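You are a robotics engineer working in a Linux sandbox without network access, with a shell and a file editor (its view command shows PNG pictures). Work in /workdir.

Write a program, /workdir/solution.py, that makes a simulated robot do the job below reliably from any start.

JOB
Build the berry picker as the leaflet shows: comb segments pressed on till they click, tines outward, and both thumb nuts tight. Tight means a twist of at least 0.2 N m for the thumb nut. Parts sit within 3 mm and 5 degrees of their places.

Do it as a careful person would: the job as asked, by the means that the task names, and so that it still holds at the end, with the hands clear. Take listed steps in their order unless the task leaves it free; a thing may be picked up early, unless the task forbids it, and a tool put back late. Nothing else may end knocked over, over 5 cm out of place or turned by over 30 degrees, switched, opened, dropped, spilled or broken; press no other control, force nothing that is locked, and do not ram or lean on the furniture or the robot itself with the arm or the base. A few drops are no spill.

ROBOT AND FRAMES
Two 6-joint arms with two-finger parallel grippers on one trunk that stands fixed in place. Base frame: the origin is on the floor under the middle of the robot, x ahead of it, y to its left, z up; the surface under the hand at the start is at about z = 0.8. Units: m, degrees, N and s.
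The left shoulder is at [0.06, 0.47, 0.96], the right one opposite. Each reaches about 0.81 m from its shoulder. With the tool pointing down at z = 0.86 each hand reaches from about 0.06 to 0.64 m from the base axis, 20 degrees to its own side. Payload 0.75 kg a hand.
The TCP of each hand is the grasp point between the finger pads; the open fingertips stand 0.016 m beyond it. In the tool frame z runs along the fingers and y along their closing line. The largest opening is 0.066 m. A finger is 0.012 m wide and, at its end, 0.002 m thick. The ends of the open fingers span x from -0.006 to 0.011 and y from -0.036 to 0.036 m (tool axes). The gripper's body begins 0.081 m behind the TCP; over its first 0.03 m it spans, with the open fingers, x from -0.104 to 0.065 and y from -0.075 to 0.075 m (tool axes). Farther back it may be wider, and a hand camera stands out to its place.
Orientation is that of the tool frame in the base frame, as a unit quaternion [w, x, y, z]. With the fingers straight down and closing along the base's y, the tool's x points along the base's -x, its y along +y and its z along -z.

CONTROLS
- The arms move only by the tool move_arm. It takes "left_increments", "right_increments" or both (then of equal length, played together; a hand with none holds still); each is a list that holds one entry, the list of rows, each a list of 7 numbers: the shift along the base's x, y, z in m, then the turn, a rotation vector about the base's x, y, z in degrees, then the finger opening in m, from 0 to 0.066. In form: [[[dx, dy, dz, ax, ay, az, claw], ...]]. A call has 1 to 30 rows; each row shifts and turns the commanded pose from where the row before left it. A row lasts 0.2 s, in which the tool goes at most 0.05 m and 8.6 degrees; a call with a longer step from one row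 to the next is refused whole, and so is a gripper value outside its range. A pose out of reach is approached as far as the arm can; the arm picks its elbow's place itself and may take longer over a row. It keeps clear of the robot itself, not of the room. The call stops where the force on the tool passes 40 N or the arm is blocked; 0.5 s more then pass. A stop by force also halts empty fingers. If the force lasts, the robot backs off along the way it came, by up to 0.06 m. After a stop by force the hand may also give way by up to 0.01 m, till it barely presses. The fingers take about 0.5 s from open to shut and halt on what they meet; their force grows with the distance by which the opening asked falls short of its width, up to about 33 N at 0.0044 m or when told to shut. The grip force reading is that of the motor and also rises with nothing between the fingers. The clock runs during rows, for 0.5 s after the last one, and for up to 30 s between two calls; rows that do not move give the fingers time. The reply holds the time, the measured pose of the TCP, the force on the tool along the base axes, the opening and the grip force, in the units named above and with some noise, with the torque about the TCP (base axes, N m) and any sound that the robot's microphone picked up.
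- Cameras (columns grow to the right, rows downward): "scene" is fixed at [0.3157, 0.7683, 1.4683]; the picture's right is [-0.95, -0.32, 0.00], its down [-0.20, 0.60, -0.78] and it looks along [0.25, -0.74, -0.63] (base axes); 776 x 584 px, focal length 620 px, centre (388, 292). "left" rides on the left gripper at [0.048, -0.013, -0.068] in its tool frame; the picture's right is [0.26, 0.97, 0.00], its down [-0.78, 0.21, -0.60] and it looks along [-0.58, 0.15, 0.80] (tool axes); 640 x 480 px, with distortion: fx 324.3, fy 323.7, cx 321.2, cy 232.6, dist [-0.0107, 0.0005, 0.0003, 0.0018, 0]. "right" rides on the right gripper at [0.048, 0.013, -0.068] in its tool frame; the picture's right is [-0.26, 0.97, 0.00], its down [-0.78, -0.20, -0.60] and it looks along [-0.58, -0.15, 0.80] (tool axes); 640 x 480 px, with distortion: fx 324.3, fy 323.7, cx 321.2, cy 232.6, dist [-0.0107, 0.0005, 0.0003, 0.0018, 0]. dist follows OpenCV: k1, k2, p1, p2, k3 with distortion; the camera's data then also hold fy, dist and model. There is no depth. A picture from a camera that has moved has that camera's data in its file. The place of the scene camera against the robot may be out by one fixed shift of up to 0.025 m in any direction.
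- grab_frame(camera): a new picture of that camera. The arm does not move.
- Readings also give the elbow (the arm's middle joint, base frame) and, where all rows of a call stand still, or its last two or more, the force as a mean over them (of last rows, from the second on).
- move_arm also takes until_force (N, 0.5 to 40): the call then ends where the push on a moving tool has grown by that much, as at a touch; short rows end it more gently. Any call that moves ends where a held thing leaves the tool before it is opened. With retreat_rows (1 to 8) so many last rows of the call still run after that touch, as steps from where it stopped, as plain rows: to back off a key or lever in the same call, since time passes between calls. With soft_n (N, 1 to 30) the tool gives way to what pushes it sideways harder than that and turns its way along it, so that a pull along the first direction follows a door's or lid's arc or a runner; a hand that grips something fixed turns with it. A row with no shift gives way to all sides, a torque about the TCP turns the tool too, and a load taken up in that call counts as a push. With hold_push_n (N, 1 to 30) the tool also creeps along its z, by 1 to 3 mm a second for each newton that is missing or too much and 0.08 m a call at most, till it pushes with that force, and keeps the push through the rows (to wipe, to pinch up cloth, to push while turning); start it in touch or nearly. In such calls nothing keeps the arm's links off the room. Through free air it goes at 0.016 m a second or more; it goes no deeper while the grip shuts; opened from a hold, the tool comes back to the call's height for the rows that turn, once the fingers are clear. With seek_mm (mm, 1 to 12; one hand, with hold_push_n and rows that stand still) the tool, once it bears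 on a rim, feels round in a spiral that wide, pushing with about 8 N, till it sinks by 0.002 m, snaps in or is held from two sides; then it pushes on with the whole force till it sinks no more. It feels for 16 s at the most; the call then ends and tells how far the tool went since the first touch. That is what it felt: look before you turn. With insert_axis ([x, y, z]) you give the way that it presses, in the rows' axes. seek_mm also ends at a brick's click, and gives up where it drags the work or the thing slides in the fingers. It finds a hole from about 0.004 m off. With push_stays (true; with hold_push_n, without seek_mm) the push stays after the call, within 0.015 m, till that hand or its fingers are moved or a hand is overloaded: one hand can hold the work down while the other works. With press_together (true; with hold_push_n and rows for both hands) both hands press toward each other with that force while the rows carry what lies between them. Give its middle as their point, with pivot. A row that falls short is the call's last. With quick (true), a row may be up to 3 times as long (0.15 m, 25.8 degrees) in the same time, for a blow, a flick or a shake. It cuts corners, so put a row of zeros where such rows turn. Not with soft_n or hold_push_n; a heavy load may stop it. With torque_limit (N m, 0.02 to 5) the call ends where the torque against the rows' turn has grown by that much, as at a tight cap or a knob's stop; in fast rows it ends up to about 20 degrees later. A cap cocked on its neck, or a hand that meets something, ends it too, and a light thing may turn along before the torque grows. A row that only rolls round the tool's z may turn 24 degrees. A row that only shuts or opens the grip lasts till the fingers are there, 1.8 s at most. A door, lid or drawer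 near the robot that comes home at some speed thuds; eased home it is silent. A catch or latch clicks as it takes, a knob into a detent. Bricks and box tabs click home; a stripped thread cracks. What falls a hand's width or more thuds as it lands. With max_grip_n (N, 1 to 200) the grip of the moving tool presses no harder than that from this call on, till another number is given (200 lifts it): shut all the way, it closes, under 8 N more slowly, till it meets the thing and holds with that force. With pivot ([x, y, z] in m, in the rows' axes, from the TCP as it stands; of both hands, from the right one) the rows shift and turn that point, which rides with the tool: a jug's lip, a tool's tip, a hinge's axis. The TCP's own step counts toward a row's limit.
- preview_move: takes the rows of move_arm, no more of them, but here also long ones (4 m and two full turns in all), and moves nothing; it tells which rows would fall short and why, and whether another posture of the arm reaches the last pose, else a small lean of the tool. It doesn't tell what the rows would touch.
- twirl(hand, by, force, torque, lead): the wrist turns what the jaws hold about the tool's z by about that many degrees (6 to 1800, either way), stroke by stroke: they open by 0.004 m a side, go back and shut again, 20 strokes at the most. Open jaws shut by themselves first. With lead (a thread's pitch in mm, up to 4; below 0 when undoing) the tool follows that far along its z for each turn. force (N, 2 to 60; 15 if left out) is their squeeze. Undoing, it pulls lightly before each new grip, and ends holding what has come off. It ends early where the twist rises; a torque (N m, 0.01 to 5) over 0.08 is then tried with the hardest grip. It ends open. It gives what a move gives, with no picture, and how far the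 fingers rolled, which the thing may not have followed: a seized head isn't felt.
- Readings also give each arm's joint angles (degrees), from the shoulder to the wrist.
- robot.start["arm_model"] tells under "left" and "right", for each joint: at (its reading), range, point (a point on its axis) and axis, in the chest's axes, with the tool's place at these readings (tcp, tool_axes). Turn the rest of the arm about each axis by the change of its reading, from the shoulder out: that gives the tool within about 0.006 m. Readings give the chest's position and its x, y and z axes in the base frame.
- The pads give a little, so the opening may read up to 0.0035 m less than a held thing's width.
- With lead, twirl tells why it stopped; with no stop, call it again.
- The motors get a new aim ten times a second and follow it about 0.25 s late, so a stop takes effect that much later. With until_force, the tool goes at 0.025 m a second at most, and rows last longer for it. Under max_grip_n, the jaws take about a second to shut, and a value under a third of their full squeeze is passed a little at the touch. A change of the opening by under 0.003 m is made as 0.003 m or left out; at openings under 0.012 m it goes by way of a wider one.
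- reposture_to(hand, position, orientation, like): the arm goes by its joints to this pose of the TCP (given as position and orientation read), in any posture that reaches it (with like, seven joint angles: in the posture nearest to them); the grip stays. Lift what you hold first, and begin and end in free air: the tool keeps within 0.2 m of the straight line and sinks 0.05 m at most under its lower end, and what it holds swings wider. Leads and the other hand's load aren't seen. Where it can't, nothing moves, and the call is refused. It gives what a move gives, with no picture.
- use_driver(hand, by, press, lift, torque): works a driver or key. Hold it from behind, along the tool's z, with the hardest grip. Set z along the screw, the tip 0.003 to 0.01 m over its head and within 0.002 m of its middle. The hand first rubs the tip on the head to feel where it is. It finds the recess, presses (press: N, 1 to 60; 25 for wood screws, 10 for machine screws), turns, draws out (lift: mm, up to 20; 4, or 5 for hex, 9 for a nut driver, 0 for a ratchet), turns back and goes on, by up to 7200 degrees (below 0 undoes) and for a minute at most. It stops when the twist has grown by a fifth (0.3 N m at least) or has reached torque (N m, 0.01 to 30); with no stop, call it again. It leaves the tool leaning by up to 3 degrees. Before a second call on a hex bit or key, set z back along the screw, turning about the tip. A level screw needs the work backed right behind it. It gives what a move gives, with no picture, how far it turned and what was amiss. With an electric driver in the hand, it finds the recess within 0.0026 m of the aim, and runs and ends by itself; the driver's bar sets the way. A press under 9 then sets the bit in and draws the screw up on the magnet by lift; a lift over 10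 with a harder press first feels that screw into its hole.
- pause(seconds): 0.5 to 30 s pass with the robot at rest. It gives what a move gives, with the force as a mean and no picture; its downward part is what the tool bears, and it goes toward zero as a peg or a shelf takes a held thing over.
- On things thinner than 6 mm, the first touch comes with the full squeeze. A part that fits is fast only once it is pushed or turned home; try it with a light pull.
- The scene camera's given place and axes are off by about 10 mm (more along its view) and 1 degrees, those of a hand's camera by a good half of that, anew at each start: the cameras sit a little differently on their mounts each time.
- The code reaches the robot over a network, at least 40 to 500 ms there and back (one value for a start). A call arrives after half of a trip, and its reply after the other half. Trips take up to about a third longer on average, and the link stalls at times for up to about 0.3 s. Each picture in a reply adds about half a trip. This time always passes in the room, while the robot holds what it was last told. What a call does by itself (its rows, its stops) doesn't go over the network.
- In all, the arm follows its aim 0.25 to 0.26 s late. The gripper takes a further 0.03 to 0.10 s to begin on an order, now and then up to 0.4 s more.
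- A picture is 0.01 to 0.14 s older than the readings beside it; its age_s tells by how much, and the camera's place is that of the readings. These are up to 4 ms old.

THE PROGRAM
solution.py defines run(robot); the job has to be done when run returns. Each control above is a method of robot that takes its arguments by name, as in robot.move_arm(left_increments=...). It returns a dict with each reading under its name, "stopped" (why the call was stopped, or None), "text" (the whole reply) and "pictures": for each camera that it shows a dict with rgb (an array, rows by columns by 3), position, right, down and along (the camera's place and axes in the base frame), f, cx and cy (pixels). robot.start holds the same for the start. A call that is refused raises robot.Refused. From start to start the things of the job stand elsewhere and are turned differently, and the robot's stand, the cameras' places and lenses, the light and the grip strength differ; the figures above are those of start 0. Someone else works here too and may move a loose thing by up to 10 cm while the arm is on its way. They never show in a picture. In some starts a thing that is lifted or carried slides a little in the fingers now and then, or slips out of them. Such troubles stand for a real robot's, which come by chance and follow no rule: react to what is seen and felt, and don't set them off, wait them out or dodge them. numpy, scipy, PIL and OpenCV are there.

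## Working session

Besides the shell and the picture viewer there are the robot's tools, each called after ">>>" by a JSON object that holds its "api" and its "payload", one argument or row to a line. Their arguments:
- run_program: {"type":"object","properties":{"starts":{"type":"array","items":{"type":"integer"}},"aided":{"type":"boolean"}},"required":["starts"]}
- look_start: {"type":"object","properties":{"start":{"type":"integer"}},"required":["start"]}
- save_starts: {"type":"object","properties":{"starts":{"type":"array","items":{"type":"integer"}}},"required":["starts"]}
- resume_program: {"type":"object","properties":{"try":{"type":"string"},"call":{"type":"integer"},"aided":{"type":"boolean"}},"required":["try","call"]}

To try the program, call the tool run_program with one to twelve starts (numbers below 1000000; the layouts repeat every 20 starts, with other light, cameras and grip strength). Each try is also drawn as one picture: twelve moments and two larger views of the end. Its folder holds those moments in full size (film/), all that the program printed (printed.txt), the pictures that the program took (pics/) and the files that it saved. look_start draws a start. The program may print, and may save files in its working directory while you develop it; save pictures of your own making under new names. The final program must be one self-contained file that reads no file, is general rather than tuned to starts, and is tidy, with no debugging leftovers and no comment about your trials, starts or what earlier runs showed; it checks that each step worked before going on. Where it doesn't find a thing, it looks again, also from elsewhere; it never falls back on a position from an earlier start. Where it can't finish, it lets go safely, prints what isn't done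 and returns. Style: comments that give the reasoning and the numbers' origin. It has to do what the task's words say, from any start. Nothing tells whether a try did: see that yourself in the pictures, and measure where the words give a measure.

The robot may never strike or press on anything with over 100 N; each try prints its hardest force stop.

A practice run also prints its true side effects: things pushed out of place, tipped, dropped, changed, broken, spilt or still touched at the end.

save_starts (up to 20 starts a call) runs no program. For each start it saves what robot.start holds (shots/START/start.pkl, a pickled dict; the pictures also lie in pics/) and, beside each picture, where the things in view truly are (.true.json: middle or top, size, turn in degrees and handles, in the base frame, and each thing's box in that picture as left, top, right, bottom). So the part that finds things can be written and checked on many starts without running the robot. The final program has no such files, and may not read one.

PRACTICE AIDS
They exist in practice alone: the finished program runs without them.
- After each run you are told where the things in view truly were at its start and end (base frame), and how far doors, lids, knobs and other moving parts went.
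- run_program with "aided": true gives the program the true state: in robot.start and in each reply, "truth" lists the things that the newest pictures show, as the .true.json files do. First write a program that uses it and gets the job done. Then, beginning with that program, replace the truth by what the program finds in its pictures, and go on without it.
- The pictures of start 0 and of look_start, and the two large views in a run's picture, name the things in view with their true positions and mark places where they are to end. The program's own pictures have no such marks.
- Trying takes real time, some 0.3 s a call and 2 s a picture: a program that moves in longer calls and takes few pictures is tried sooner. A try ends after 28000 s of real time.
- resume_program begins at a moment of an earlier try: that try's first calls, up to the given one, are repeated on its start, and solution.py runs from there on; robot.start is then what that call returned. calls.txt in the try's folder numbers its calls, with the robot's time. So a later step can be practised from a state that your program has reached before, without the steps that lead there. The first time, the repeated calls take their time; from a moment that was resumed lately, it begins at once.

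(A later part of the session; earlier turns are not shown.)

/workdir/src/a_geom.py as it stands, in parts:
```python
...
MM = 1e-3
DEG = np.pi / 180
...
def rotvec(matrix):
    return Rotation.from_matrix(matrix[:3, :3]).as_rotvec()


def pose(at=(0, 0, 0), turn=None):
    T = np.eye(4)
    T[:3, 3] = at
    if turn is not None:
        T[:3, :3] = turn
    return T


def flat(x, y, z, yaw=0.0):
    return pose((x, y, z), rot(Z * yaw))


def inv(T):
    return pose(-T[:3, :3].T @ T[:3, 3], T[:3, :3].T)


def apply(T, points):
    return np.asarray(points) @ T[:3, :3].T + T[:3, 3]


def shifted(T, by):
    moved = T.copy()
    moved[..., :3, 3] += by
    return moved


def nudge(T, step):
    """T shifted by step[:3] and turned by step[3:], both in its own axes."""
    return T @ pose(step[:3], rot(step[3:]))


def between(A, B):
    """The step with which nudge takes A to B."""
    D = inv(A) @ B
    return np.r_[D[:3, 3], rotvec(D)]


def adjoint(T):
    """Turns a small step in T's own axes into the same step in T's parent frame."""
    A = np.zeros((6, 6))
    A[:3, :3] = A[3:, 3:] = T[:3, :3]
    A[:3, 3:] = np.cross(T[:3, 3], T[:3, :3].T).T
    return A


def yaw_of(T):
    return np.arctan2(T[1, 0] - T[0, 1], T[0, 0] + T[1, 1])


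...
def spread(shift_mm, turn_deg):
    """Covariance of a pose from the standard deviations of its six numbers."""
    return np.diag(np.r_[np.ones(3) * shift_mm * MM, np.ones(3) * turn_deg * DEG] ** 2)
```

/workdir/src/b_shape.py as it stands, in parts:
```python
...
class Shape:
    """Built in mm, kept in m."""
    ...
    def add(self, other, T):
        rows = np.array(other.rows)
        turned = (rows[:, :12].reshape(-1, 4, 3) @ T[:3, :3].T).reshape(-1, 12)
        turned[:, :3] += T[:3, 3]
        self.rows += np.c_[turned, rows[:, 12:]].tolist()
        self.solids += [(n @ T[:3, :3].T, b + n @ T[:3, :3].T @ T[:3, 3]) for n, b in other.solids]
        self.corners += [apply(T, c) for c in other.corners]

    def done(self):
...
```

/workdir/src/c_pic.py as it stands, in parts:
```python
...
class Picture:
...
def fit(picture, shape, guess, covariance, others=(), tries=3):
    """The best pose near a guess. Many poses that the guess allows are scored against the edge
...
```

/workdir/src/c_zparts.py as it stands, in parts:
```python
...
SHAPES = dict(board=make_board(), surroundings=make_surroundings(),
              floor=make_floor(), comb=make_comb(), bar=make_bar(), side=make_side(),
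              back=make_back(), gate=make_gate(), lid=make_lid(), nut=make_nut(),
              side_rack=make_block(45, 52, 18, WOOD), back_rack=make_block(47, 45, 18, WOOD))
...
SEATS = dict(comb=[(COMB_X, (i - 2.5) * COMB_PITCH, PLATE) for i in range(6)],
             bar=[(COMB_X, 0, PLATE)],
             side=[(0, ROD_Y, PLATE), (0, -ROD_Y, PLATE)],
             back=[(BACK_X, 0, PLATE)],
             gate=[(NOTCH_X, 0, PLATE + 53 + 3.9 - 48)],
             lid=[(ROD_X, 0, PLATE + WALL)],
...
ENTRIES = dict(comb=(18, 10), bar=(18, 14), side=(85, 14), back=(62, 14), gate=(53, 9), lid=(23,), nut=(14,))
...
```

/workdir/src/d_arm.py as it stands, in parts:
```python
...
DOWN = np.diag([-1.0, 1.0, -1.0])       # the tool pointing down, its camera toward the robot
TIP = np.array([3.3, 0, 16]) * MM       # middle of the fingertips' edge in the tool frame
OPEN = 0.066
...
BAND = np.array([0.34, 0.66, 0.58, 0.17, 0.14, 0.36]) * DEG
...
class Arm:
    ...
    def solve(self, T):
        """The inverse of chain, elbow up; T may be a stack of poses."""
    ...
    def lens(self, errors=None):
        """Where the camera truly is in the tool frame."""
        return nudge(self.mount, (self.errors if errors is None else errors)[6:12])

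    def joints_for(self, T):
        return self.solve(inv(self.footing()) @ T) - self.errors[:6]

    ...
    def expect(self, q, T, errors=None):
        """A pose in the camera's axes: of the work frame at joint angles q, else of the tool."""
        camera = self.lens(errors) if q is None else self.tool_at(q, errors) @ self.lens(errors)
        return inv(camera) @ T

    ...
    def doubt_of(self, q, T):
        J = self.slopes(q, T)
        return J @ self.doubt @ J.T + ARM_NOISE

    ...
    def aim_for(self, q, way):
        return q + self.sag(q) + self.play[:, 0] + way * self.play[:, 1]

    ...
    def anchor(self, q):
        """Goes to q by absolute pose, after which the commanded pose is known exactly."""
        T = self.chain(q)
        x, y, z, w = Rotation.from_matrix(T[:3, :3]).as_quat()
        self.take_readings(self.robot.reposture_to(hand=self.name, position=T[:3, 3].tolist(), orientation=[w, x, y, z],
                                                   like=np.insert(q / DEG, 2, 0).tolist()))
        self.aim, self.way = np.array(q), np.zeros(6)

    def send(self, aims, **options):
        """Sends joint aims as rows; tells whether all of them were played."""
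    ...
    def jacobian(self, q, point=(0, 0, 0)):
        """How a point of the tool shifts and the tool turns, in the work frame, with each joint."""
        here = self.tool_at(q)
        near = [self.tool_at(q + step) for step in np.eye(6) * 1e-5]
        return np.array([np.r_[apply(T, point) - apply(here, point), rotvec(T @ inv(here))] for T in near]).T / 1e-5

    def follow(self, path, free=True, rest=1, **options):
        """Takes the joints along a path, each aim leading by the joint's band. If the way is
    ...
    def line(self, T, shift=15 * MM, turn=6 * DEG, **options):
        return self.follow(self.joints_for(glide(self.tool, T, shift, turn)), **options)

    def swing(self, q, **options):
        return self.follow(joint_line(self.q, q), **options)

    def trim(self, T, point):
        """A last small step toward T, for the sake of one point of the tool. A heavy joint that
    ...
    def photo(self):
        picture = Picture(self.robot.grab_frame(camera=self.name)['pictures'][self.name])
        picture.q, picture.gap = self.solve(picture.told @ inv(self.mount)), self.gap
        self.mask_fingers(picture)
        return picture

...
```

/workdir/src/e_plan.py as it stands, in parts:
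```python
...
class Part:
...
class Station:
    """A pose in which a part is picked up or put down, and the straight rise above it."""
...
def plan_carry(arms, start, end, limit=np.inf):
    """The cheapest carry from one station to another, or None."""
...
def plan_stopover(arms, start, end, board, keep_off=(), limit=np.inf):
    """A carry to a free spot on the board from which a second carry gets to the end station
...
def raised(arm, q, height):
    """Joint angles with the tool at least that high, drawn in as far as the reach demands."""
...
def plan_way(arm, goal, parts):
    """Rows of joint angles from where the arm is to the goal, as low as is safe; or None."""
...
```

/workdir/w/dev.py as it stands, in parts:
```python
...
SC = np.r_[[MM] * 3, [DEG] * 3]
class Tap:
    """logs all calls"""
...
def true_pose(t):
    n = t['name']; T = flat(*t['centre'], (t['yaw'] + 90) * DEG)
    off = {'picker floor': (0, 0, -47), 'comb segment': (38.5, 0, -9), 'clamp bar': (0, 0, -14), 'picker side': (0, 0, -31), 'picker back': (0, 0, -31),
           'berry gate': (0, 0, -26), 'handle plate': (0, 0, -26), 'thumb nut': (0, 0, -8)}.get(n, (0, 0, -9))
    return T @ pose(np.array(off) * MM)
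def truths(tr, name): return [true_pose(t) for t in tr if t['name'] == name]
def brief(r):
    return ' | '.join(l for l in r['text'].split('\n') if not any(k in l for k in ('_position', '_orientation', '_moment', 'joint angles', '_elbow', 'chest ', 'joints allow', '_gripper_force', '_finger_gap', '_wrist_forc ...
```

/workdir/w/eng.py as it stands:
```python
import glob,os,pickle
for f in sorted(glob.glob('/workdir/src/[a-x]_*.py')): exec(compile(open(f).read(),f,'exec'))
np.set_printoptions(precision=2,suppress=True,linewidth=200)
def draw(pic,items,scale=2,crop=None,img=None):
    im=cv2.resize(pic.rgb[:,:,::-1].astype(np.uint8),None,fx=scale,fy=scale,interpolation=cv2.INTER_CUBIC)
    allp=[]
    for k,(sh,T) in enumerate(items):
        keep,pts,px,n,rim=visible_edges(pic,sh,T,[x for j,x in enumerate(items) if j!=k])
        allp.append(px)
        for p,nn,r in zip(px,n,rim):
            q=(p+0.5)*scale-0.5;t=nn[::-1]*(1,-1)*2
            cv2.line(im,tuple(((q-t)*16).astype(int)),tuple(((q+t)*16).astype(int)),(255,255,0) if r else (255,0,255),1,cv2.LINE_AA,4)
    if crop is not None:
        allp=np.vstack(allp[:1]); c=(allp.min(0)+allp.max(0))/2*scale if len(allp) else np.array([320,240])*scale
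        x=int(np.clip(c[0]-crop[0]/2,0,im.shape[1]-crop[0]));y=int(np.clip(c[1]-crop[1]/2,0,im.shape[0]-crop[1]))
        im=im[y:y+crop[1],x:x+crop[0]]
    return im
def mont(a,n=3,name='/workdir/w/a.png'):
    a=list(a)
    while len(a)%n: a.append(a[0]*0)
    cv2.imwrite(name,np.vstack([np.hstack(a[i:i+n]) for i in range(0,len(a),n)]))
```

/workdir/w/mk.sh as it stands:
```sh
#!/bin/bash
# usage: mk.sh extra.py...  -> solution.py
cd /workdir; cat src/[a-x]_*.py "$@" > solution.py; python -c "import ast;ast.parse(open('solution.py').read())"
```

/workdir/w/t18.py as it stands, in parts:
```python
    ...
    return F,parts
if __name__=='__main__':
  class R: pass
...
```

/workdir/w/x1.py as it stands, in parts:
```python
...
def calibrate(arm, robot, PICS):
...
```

```bash
cd /workdir && cat > src/g_bench.py <<'E'

# ---------------------------------------------------------------------------
# What is where: keeping track of the parts in the hands' pictures.
# ---------------------------------------------------------------------------
class Trouble(Exception):
    """A step that did not work."""


GOOD_FIT = 0.4      # share of edge points met; a part in place gives 0.5 to 0.8, a wrong place 0.3 at most


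class Bench:
    def __init__(self, robot):
        self.robot = robot
        self.arms = [Arm(robot, 'left'), Arm(robot, 'right')]
        self.floor = Part('floor', np.eye(4))
        self.parts = [self.floor]

    def besides(self, *parts):
        return [p for p in self.parts if p not in parts and all(p is not arm.load for arm in self.arms)]

    def built(self):
        return [p for p in self.parts if p.seat is not None]

    def in_the_way(self, arm, picture, shape, T, leave_out):
        """The things that may hide some of a shape at T (camera's axes), as fit wants them."""
        back = inv(arm.tool_at(picture.q) @ arm.lens())
        things = [(p.shape, back @ p.T) for p in self.besides(*leave_out) if p.kind not in ('board', 'surroundings')]
        if arm.load and arm.load not in leave_out:
            things.append((arm.load.shape, inv(arm.lens()) @ arm.hold))
        middle = apply(T, shape.middle)

        def may_hide(other, U):
            at = apply(U, other.middle)
            share = np.clip(at @ middle / (middle @ middle), 0, 1)
            return np.linalg.norm(at - share * middle) < other.span + share * shape.span
        return [thing for thing in things if may_hide(*thing)]

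    def sight(self, arm, picture, shape, T, doubt, leave_out):
        """Fits a shape that is expected at T. Returns the fit and the pose in the work frame,
        with the difference shared out between the shape's doubt and the camera's."""
        guess, both = arm.expect(picture.q, T), doubt + arm.doubt_of(picture.q, T)
        found = fit(picture, shape, guess, both, self.in_the_way(arm, picture, shape, guess, leave_out))
        return found, nudge(T, doubt @ np.linalg.solve(both, between(guess, found.T)))

    def sight_floor(self, arm, picture, shift=2.0, turn=1.0):
        """Follows the floor, which lies loose, with what is built on it.
        Returns its pose as this arm sees it from here, or None."""
        shape, built = Shape(), self.built()
        shape.add(self.floor.shape, np.eye(4))
        for part in built:
            shape.add(part.shape, part.seat)
        shape.done()
        for widen in (1, 4):
            doubt = spread((shift * widen, shift * widen, 0.01), (0.01, 0.01, turn * widen))
            found, T = self.sight(arm, picture, shape, self.floor.T, doubt, [self.floor, *built])
            note('floor', found, between(self.floor.T, T))
            if found.score > GOOD_FIT and found.count > 40:
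                self.floor.T = flat(*T[:2, 3], 0, yaw_of(T))
                for part in built:
                    part.T = self.floor.T @ part.seat
                return arm.tool_at(picture.q) @ arm.lens() @ found.T
        return None

    def sight_loose(self, arm, picture, part, shift=4.0, turn=4.0):
        """Follows a part that lies about; tells whether it is still there."""
        doubt = spread((shift, shift, 0.5), (0.5, 0.5, turn))
        found, T = self.sight(arm, picture, part.shape, part.T, doubt, [part])
        note(part.kind, found, between(part.T, T))
        if found.score > GOOD_FIT:
            part.T = T
        return found.score > GOOD_FIT

    def sight_load(self, arm, picture, grasp, shift=1.5, turn=1.5):
        """Finds how the part sits between the fingers. The pads hold it in their middle and
        square to them, but it may slide and turn along them."""
        for widen in (1, 4):
            at_pads = pose(apply(inv(grasp.T), grasp.point))
            A = adjoint(inv(arm.hold) @ at_pads)
            doubt = A @ spread((shift * widen, 0.3, shift * widen), (0.5, turn * widen, 0.5)) @ A.T
            guess = inv(arm.lens()) @ arm.hold
            found = fit(picture, arm.load.shape, guess, doubt)
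            note('held ' + arm.load.kind, found, between(guess, found.T))
            if found.score > GOOD_FIT:
                arm.hold = arm.lens() @ found.T
                return True
        return False

E
cat > src/h_act.py <<'E'

# ---------------------------------------------------------------------------
# Picking, carrying and building in.
# ---------------------------------------------------------------------------
# Newtons of joint torque for a radian of lead.
STIFFNESS = np.array([60, 190, 100, 10, 40, 18])


class Builder(Bench):
    def go(self, arm, q):
        """Takes an arm to joint angles q round all that is known to stand about."""
        for other in self.arms:
            if other is not arm and np.abs(other.q - other.park).max() > 5 * DEG:
                self.travel(other, other.park)
        self.travel(arm, q)

    def travel(self, arm, q):
        way = plan_way(arm, q, self.besides())
        if way is None:
            raise Trouble('no free way for the %s arm' % arm.name)
        if not arm.follow(way, rest=2):
            raise Trouble('the %s arm was stopped on its way' % arm.name)

    def squeeze(self, arm, opening):
        arm.grip = opening
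        arm.send([arm.aim] * 2)

    def settle(self, arm, T, point, shift=0.5, turn=0.5, tries=4):
        """Trims till a point of the tool is within shift (mm) of its place, seen from above."""
        for attempt in range(tries + 1):
            miss = apply(T, point) - apply(arm.tool, point)
            twist = rotvec(T @ inv(arm.tool))
            say('   settle', miss / MM, twist / DEG)
            if (np.hypot(*miss[:2]) < shift * MM and abs(miss[2]) < 1.5 * MM and abs(twist[2]) < turn * DEG
                    and np.hypot(*twist[:2]) < 2 * turn * DEG):
                return True
            if attempt < tries:
                arm.trim(T, point)
        return False

    def pick(self, part, carry):
        arm, grasp = carry.arm, carry.grasp
        twin = inv(part.T) @ carry.start
        arm.grip = OPEN
        tool = carry.start @ grasp.T
        self.go(arm, raised(arm, arm.joints_for(tool), tool[2, 3] + 55 * MM))
        if not self.sight_loose(arm, arm.photo(), part):
            raise Trouble('the %s is not where it was' % part.kind)
        arm.grip = grasp.opening
        arm.line(shifted(part.T @ twin @ grasp.T, Z * 22 * MM), rest=2)
        self.sight_loose(arm, arm.photo(), part, 1.5, 1.5)
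        tool = part.T @ twin @ grasp.T
        arm.line(tool, shift=6 * MM)
        self.settle(arm, tool, TIP, 1.2, 1.5, 2)
        self.squeeze(arm, 0.0)
        say('   gap', arm.gap, grasp.width)
        if not -4 * MM < arm.gap - grasp.width < 2 * MM:
            raise Trouble('the fingers missed the %s' % part.kind)
        # The pads have drawn the part into their middle and turned it square.
        slid = between(grasp.T, inv(part.T @ twin) @ arm.tool) * (1, 0, 1, 0, 1, 0)
        arm.load, arm.hold = part, inv(nudge(grasp.T, slid))
        arm.line(shifted(arm.tool, Z * STOPOVER_RISE), shift=6 * MM, rest=2)
        self.sight_load(arm, arm.photo(), grasp)

    def release(self, arm, grasp, rise):
        part = arm.load
        part.T = arm.tool @ arm.hold
        self.squeeze(arm, round(grasp.width + 9 * MM, 3))
        arm.load = None
        arm.line(shifted(arm.tool, Z * rise), shift=8 * MM)

    def lower(self, arm, T, past=3 * MM):
        """Lowers the tool to T and a little past it; returns how far above T it stays."""
        arm.line(shifted(T, -Z * past), shift=4 * MM, free=False, rest=2)
        return arm.tool[2, 3] - T[2, 3]

    def push(self, arm, force):
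        """Presses straight down from where the tool is. A command that merely lies lower would
        push sideways as well, so each joint gets the lead that its share of the load needs."""
        lead = arm.jacobian(arm.q, TIP)[:3].T @ (-Z * force) / STIFFNESS
        arm.way = np.where(np.abs(lead) > 0.2 * BAND, np.sign(lead), 0)
        return arm.send(np.linspace(arm.aim, arm.aim_for(arm.q, arm.way) + lead, 4)[[1, 2, 3, 3, 3]])

    def relax(self, arm):
        arm.way = np.zeros(6)
        arm.send([arm.aim_for(arm.q, arm.way)] * 2)

    def put_down(self, carry):
        arm, part = carry.arm, carry.arm.load
        tool = carry.end @ inv(arm.hold)
        self.go(arm, arm.joints_for(shifted(tool, Z * STOPOVER_RISE)))
        self.sight_load(arm, arm.photo(), carry.grasp)
        tool = carry.end @ inv(arm.hold)
        arm.line(shifted(tool, Z * 5 * MM), shift=6 * MM)
        self.settle(arm, shifted(tool, Z * 4 * MM), TIP, 3, 0.6, 2)
        say('   stays', self.lower(arm, tool, 2 * MM) / MM)
        self.release(arm, carry.grasp, 35 * MM)
        part.T = flat(*part.T[:2, 3], 0, yaw_of(part.T))

    def build_in(self, carry, seat):
        arm, part = carry.arm, carry.arm.load
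        entries = np.array(ENTRIES[part.kind]) * MM
        floor = self.floor.T
        tool_at = lambda height: shifted(floor, Z * height) @ seat @ inv(arm.hold)
        self.go(arm, arm.joints_for(tool_at(entries[0] + 8 * MM)))
        for entry in entries:
            if entry < entries[0]:
                arm.line(tool_at(entry + 4 * MM), shift=6 * MM, free=False, rest=2)
            picture = arm.photo()
            self.sight_load(arm, picture, carry.grasp)
            floor = self.sight_floor(arm, picture)
            if floor is None:
                raise Trouble('the floor is not where it was')
            self.settle(arm, tool_at(entry + 3 * MM), arm.hold[:3, 3])
            stays = self.lower(arm, tool_at(entry - 3 * MM))
            say('   entry', entry, 'stays', stays / MM, (apply(arm.tool, arm.hold[:3, 3]) - apply(floor, seat[:3, 3])) / MM, brief(arm.reply))
        stays = self.lower(arm, tool_at(0))
        say('   seat stays', stays / MM, brief(arm.reply), arm.reply[arm.name + '_wrist_force'])
        if part.kind == 'comb':
            for force in (5, 10, 15, 20, 25, 30):
                self.push(arm, force)
                say('   push', force, (arm.tool[:3, 3] - tool_at(0)[:3, 3]) / MM, arm.reply[arm.name + '_wrist_force'], brief(arm.reply))
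                if 'click' in arm.reply['text']:
                    break
        self.relax(arm)
        arm.photo()
        self.release(arm, carry.grasp, 40 * MM)
        part.seat = seat
        part.T = self.floor.T @ seat
        self.sight_floor(arm, arm.photo())

    def carry_to_seat(self, kind, seat):
        """Builds in the handiest part of a kind, by way of a free spot if need be."""
        for _ in range(4):
            best, direct, chosen, carry = np.inf, False, None, None
            for part in [p for p in self.parts if p.kind == kind and p.seat is None]:
                start = Station(kind, part.T, STOPOVER_RISE, self.besides(part))
                end = Station(kind, self.floor.T @ seat, (ENTRIES[kind][0] + 8) * MM, self.besides(part))
                plan = plan_carry(self.arms, start, end, best)
                if plan:
                    best, direct, chosen, carry = plan.cost, True, part, plan
                if best > 2.5:
                    cost, plan = plan_stopover(self.arms, start, end, self.board.T, limit=best - 2.5)
                    if plan:
                        best, direct, chosen, carry = cost + 2.5, False, part, plan
            if carry is None:
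                raise Trouble('no way to bring a %s to its place' % kind)
            say('carry', kind, carry.arm.name, 'direct' if direct else 'stopover', round(best, 1), 'lean', round(np.arccos(-carry.grasp.T[2, 2]) / DEG), carry.start[:3, 3], carry.end[:3, 3])
            self.pick(chosen, carry)
            if direct:
                return self.build_in(carry, inv(self.floor.T) @ carry.end)
            self.put_down(carry)

E
cat >> w/dev.py <<'E'
KIND={'comb segment':'comb','clamp bar':'bar','picker side':'side','picker back':'back','berry gate':'gate','handle plate':'lid','thumb nut':'nut','picker floor':'floor'}
def say(*a): print(*a)
def note(name, f, step): print('   fit %s %.2f n%d' % (name, f.score, f.count), step / SC, 'sd', np.sqrt(np.diag(f.covariance)) / SC)
PICS = []
_photo = Arm.photo
def _p(s):
    p = _photo(s); b = BENCH[0]
    d = dict(p.__dict__); d.update(rgb=cv2.imencode('.png', p.rgb.astype(np.uint8), [cv2.IMWRITE_PNG_COMPRESSION, 1])[1], smooth=None, free=np.packbits(p.free), arm=s.name, tool=s.tool_at(p.q), lens=s.lens(), call=len(s.robot.calls) + CALL0[0],
        hold=(s.load.kind, s.hold) if s.load else None, parts=[(x.kind, x.T, x.seat) for x in b.parts if x is not s.load], truth=getattr(s.robot, 'truth_now', None))
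    with open('pics.pkl', 'ab') as f: pickle.dump(d, f)
    PICS.append(1); print('  [pic %d call %d]' % (len(PICS) - 1, d['call']))
    return p
Arm.photo = _p
BENCH = [None]; CALL0 = [0]
def checkpoint(b, tag=''):
    n = len(b.robot.calls) + CALL0[0]
    st = dict(n=n, arms=[{k: v for k, v in a.__dict__.items() if k not in ('robot', 'load')} for a in b.arms], load=[b.parts.index(a.load) if a.load else None for a in b.arms],
              parts=[{k: v for k, v in p.__dict__.items() if k != 'shape'} for p in b.parts], extra={k: v for k, v in b.__dict__.items() if k not in ('robot', 'arms', 'parts', 'floor', 'board')})
    pickle.dump(st, open('ck_%d.pkl' % n, 'wb')); print('CHECKPOINT', n, tag, 'cpu %.0f' % time.process_time(), 't', b.arms[0].reply['time_s'], b.arms[1].reply['time_s'])
def restore(cls, robot, path):
    st = pickle.load(open('/workdir/runs/' + path, 'rb')); b = cls.__new__(cls); b.robot = robot; b.parts = []; b.arms = []; CALL0[0] = st['n']
    for d in st['parts']:
        p = Part(d['kind'], d['T']); p.__dict__.update(d); b.parts.append(p)
    for d, l in zip(st['arms'], st['load']):
        a = Arm.__new__(Arm); a.__dict__.update(d); a.robot = robot; a.load = None if l is None else b.parts[l]; b.arms.append(a)
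    b.floor = b.parts[0]; b.board = [p for p in b.parts if p.kind == 'board'][0]; b.__dict__.update(st['extra']); BENCH[0] = b
    return b
def true_layout(b, i):
    import json
    T = {}
    for c in ['scene', 'left', 'right']:
        for t in json.load(open(f'/workdir/shots/{i}/pics/000_{c}.true.json'))['things']: T[(t['name'], tuple(t['centre']))] = t
    F = truths(T.values(), 'picker floor')[0]; b.F = F
    b.parts += [Part(KIND[t['name']], inv(F) @ true_pose(t)) for t in T.values() if t['name'] in KIND and t['name'] != 'picker floor']
    b.board = Part('board', flat(.02, 0, 0))
    b.parts += [b.board, Part('surroundings', flat(.02, 0, 0)), Part('side_rack', flat(.09, .25, 0)), Part('back_rack', flat(.105, -.25, 0))]
    return F
def report(b):
    tr = getattr(b.robot, 'truth_now', [])
    F = truths(tr, 'picker floor')
    if F: print('TRUTH floor', between(b.F, F[0])[[0, 1, 5]] / SC[[0, 1, 5]], [(KIND[t['name']], *(between(F[0], true_pose(t))[[0, 1, 2]] / MM).round(1).tolist(), round(yaw_of(inv(F[0]) @ true_pose(t)) / DEG), t['tilt']) for t in tr if t['name'] in KIND and t['name'] != 'picker floor' and np.abs(between(F[0], true_pose(t))[:2]).max() < .08])
E
cat > w/r3.py <<'E'

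def run(robot):
    robot = Tap(robot); b = BENCH[0] = Builder(robot)
    F = true_layout(b, int(os.getcwd().split('start')[-1]) % 20)
    for a in b.arms:
        a.park = a.solve(pose((.22, -a.sign * .33, 1.12), DOWN)); a.anchor(a.park); a.base = inv(F)
    for a in b.arms:
        calibrate(a, robot, [])
        if a.name == 'left': a.swing(a.park)
    checkpoint(b)
    for kind, seats in SEATS.items():
        if kind == 'nut': break
        for seat in seats[::-1] if kind == 'comb' else seats:
            b.carry_to_seat(kind, pose(np.array(seat) * MM)); report(b); checkpoint(b, kind)
            if len(b.built()) == 2: return
E
w/mk.sh w/dev.py w/x1.py w/r3.py
```

```text
(no output)
```

>>> {"api": "run_program", "payload": {
  "starts": [2],
  "aided": true
}}

```text
start 2: the program ran to its end; ended at 172 s after 102 calls; force stops 4, the hardest at 46 N; side effects: none; picture: runs/008_start2/film.png
truly, at the start (base frame, m): clamp bar middle [0.435, -0.315, 0.829], turned -90.0 degrees; picker side middle [0.505, 0.235, 0.852], turned -90.0 degrees; picker side middle [0.505, 0.175, 0.852], turned -90.0 degrees; picker back middle [0.555, -0.295, 0.852], turned -90.0 degrees; berry gate middle [0.505, -0.295, 0.847], turned -90.0 degrees; handle plate middle [0.314, -0.358, 0.84], turned -156.0 degrees; comb segment middle [0.397, 0.311, 0.824], turned 80.0 degrees; comb segment middle [0.501, 0.104, 0.824], turned 58.0 degrees; comb segment middle [0.345, 0.211, 0.824], turned -90.0 degrees; comb segment middle [0.288, 0.166, 0.824], turned -84.0 degrees; comb segment middle [0.345, 0.115, 0.824], turned -90.0 degrees; comb segment middle [0.288, -0.161, 0.824], turned -89.0 degrees; thumb nut middle [0.282, -0.089, 0.823],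 turned -2.0 degrees; thumb nut middle [0.25, 0.032, 0.823], turned -71.0 degrees; picker floor middle [0.425, -0.045, 0.862], turned -90.0 degrees; picker work board middle [0.445, -0.045, 0.807], turned -90.0 degrees
truly, at the end (base frame, m): clamp bar middle [0.435, -0.315, 0.829], turned -90.0 degrees; picker side middle [0.505, 0.235, 0.852], turned -90.0 degrees; picker side middle [0.505, 0.175, 0.852], turned -90.0 degrees; picker back middle [0.555, -0.295, 0.852], turned -90.0 degrees; berry gate middle [0.505, -0.295, 0.847], turned -90.0 degrees; handle plate middle [0.314, -0.358, 0.84], turned -156.0 degrees; comb segment middle [0.397, 0.311, 0.824], turned 80.0 degrees; comb segment middle [0.501, 0.104, 0.824], turned 58.0 degrees; comb segment middle [0.329, -0.001, 0.834], turned -89.0 degrees; comb segment middle [0.288, 0.166, 0.824], turned -84.0 degrees; comb segment middle [0.345, 0.115, 0.824], turned -90.0 degrees; comb segment middle [0.329, -0.019, 0.834], turned -88.0 degrees; thumb nut middle [0.282, -0.089, 0.823], turned -2.0 degrees; thumb nut middle [0.25, 0.032, 0.823], turned -71.0 degrees; picker floor middle [0.423, -0.044, 0.862], turned -89.0 degrees; picker work board middle [0.445, -0.045, 0.807], turned -90.0 degrees
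0.13 0.25 0.39 0.47 0.41 0.23]
  [pic 24 call 78]
   fit held comb 0.57 n116 [-0.04  0.69 -0.65  0.74  0.46 -1.11] sd [0.16 0.24 0.41 0.45 0.41 0.22]
   fit floor 0.56 n118 [ 2.01  1.57 -0.   -0.   -0.    0.25] sd [0.08 0.11 0.19 0.14 0.1  0.08]
   settle [ 1.3  -0.98 -5.83] [-1.09 -0.67  1.53]
   settle [0.62 1.37 2.65] [ 0.21 -0.33 -0.39]
   settle [-0.58 -0.38 -0.72] [-0.2  -0.09  0.17]
   settle [-0.58 -0.38 -0.72] [-0.2  -0.09  0.17]
   settle [-0.58 -0.38 -0.72] [-0.2  -0.09  0.17]
   entry 0.018000000000000002 stays -3.185596396506549 [ 0.59  0.32 11.81] time_s: 146.0 | stops so far: 2, the hardest at 42 N
  [pic 25 call 85]
   fit held comb 0.40 n114 [ 0.08 -0.34  0.55 -0.06  0.34 -0.82] sd [0.16 0.24 0.41 0.46 0.41 0.23]
   fit floor 0.58 n129 [-0.72 -0.76  0.    0.    0.   -0.17] sd [0.07 0.11 0.16 0.14 0.08 0.08]
   settle [1.79 1.95 1.79] [ 0.76 -0.26  0.8 ]
   settle [1.05 1.02 1.81] [ 0.67 -0.02 -0.09]
   settle [-0.   -0.29  1.74] [0.34 0.3  0.07]
   settle [1.97 2.31 2.08] [ 0.92 -0.26 -0.01]
   settle [0.89 1.8  1.61] [ 0.83  0.15 -0.  ]
   entry 0.01 stays 1.5581966314257845 [0.32 0.88 8.56] time_s: 154.2 | stops so far: 2, the hardest at 42 N
   seat stays 5.953031073262976 time_s: 156.0 | stops so far: 2, the hardest at 42 N [-0.2, 1.4, 12.1]
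   push 5 [0.52 1.17 4.65] [-0.5, -0.6, 7.8] time_s: 157.9 | stops so far: 2, the hardest at 42 N
   push 10 [0.22 0.98 3.74] [3.4, 4.2, 16.9] time_s: 159.7 | stops so far: 2, the hardest at 42 N
   push 15 [ 0.13  0.8  -0.15] [6.6, 9.4, 21.1] time_s: 161.5 | heard: snap | stops so far: 2, the hardest at 42 N
   push 20 [-0.17  0.72 -1.24] [11.3, 16.6, 33.1] time_s: 163.4 | stops so far: 2, the hardest at 42 N
   push 25 [-0.37  0.62 -0.74] [-4.1, -5.1, 0.9] time_s: 164.6 | stops so far: 3, the hardest at 42 N | stopped in row 3 (right hand): the force on the tool passed its limit at 40 N (the readings are from after the stop); the commanded pose is now the measured one
   push 30 [-1.49 -1.95 -3.35] [-5.1, -7.3, -1.6] time_s: 166.1 | stops so far: 4, the hardest at 46 N | stopped in row 4 (right hand): the force on the tool passed its limit at 46 N (the readings are from after the stop); the commanded pose is now the measured one
  [pic 26 call 99]
  [pic 27 call 102]
   fit floor 0.49 n413 [-0.88  0.33  0.   -0.   -0.    1.12] sd [0.06 0.1  0.15 0.12 0.09 0.06]
TRUTH floor [-2.  1.  1.] [('comb', -54.7, 44.6, 10.0, 0, 0), ('comb', -55.1, 27.3, 10.0, 1, 0)]
CHECKPOINT 102 comb cpu 9 t 122.1 171.3
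```

```bash
cd /workdir && sed -n 19,75p runs/008_start2/printed.txt | cut -c1-220
```

```text
  [pic 8 call 21]
right 1 blades 0.45 floor 0.59 342 [-0.2  -0.04  0.14 -0.07  0.11 -0.02]
  [pic 9 call 23]
right 2 blades 0.45 floor 0.65 366 [-0.45  0.01  0.37  0.05  0.06  0.03]
  [pic 10 call 25]
right 3 blades 0.42 floor 0.63 295 [-0.13  0.28 -0.01 -0.05 -0.14 -0.01]
  [pic 11 call 27]
right 4 blades 0.44 floor 0.58 385 [ 0.18 -0.03  0.1   0.1   0.05  0.01]
  [pic 12 call 29]
right 5 blades 0.44 floor 0.62 326 [-0.05 -0.2   0.01 -0.04 -0.07 -0.06]
  [pic 13 call 31]
right 6 blades 0.49 floor 0.66 327 [ 0.09 -0.12  0.13 -0.01  0.06 -0.02]
[-0.24 -0.1  -0.14  0.82  1.04  0.08 -3.19  0.19  1.01 -0.34  0.5  -0.16  2.88  0.09 -1.15  0.06 -0.   -0.58]
[0.78 0.44 0.37 0.23 0.33 0.79 0.15 0.13 0.11 0.04 0.05 0.04 5.93 5.34 3.78 0.32 0.31 1.02]
CHECKPOINT 31  cpu 7 t 34.5 61.1
carry comb left direct 0.0 lean 0 [-0.04  0.26  0.  ] [-0.05  0.04  0.01]
  [pic 14 call 34]
   fit comb 0.51 n189 [-1.19  0.5  -0.13 -0.19  0.18  1.25] sd [0.12 0.22 0.56 0.39 0.4  0.18]
  [pic 15 call 36]
   fit comb 0.51 n187 [-0.39 -0.37 -0.08 -0.12 -0.36  0.08] sd [0.1  0.18 0.35 0.35 0.35 0.19]
   settle [ 1.57 -0.08  1.36] [-0.48  0.01 -0.26]
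   settle [ 0.58 -0.23  0.9 ] [-0.48  0.34 -0.02]
   gap 0.0215 0.022
  [pic 16 call 41]
   fit held comb 0.55 n124 [-0.47  0.11 -0.42 -0.65  0.2  -0.2 ] sd [0.12 0.23 0.33 0.44 0.39 0.25]
  [pic 17 call 43]
   fit held comb 0.48 n126 [ 0.05 -0.06  0.23  1.46 -0.19 -0.05] sd [0.12 0.22 0.33 0.46 0.38 0.24]
   fit floor 0.74 n132 [-0.51 -0.4   0.    0.    0.   -0.06] sd [0.09 0.08 0.24 0.14 0.14 0.09]
   settle [-1.12  0.56 -4.14] [-1.19  0.41 -0.15]
   settle [ 0.11 -1.07  4.38] [-0.54 -0.07 -0.28]
   settle [ 0.65 -1.33  2.37] [-0.2  -0.08  0.2 ]
   settle [ 0.52 -0.79  1.87] [ 0.12 -0.08 -0.2 ]
   settle [-0.05 -0.97  1.38] [ 0.44  0.08 -0.29]
   entry 0.018000000000000002 stays 1.1422954860258183 [ 2.1  -0.99 16.17] time_s: 91.3
  [pic 18 call 50]
   fit held comb 0.48 n125 [ 0.15 -0.25  0.3  -0.45 -0.13 -0.04] sd [0.12 0.24 0.34 0.48 0.38 0.25]
   fit floor 0.77 n111 [-0.24 -0.22  0.    0.    0.   -0.05] sd [0.08 0.08 0.23 0.14 0.15 0.09]
   settle [-1.43  0.56 -2.99] [0.75 0.31 0.11]
   settle [-1.05 -0.12 -3.9 ] [0.26 0.15 0.12]
   settle [-2.17  1.37 -2.6 ] [0.26 0.14 0.13]
   settle [-1.45 -0.24 -2.12] [-0.31 -0.1   0.05]
   settle [-1.32 -0.26 -2.24] [-0.39 -0.18  0.06]
   entry 0.01 stays 2.1412431567465267 [ 0.34 -0.6   9.15] time_s: 99.7
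   seat stays 3.699485015797588 time_s: 101.7 [4.7, -7.7, 11.4]
   push 5 [-0.06 -0.81  2.39] [7.1, -11.4, 10.7] time_s: 103.4
   push 10 [-0.66 -0.5  -0.01] [-3.5, 5.4, 15.3] time_s: 105.2 | heard: snap
   push 15 [-0.95 -0.19 -0.35] [10.7, -18.4, 25.3] time_s: 107.0
   push 20 [-1.05  0.03 -0.68] [8.9, -15.0, 31.6] time_s: 108.8
   push 25 [-1.36  0.93 -0.29] [-8.4, 13.2, -0.5] time_s: 109.9 | stops so far: 1, the hardest at 40 N | stopped in row 2 (left hand): the force on the tool passed its limit at 40 N (the readings are from after the stop)
   push 30 [-2.51  3.42 -1.54] [-9.4, 15.5, -2.2] time_s: 111.5 | stops so far: 2, the hardest at 42 N | stopped in row 4 (left hand): the force on the tool passed its limit at 42 N (the readings are from after the stop)
  [pic 19 call 64]
  [pic 20 call 67]
   fit floor 0.62 n332 [-1.06  1.6   0.    0.    0.    0.25] sd [0.06 0.07 0.2  0.12 0.1  0.06]
TRUTH floor [-1.  1.  0.] [('comb', -54.5, 45.0, 10.0, 0, 0)]
CHECKPOINT 67 comb cpu 8 t 116.5 66.3
carry comb right direct 0.7 lean 0 [-0.1  -0.12  0.  ] [-0.06  0.03  0.01]
  [pic 21 call 70]
```

```bash
cd /workdir/w && cat > pv.py <<'E'
# usage: pv.py RUN idx,idx [crop|full] : pictures of a run with the believed models drawn in
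from eng import *
import sys
def load(run):
    out=[]
    with open(f'/workdir/runs/{run}/pics.pkl','rb') as f:
        while True:
            try: out.append(pickle.load(f))
            except EOFError: return out
def pic(d):
    p=Picture.__new__(Picture);p.__dict__=dict(d);p.rgb=cv2.imdecode(d['rgb'],1).astype(np.float32);p.smooth=cv2.GaussianBlur(p.rgb,(0,0),.6)
    p.free=np.unpackbits(d['free'])[:p.rgb[...,0].size].reshape(p.rgb.shape[:2])>0
    p.cam=d['tool']@d['lens'];return p
def items(p):
    it=[(SHAPES[p.hold[0]],inv(p.lens)@p.hold[1])] if p.hold else []
    return it+[(SHAPES[k],inv(p.cam)@T) for k,T,s in p.parts if k not in('surroundings',)]
if __name__=='__main__':
    D=load(sys.argv[1]);mode=sys.argv[3] if len(sys.argv)>3 else 'full';out=[]
    for i in map(int,sys.argv[2].split(',')):
        p=pic(D[i]);p.rgb=(p.rgb/255)**.7*255
        sc=2 if 'crop' in mode else 1
        im=draw(p,[] if 'raw' in mode else items(p),sc)
        if 'crop' in mode: im=im[200:680,320:960]
        im=im.copy();cv2.putText(im,str(i),(5,470),0,.8,(0,255,255),2);out.append(im)
    mont(out,2 if len(out) in(2,4) else min(3,len(out)))
E
python pv.py 008_start2 15,17,19,24,25,27
```

```text
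(no output)
```

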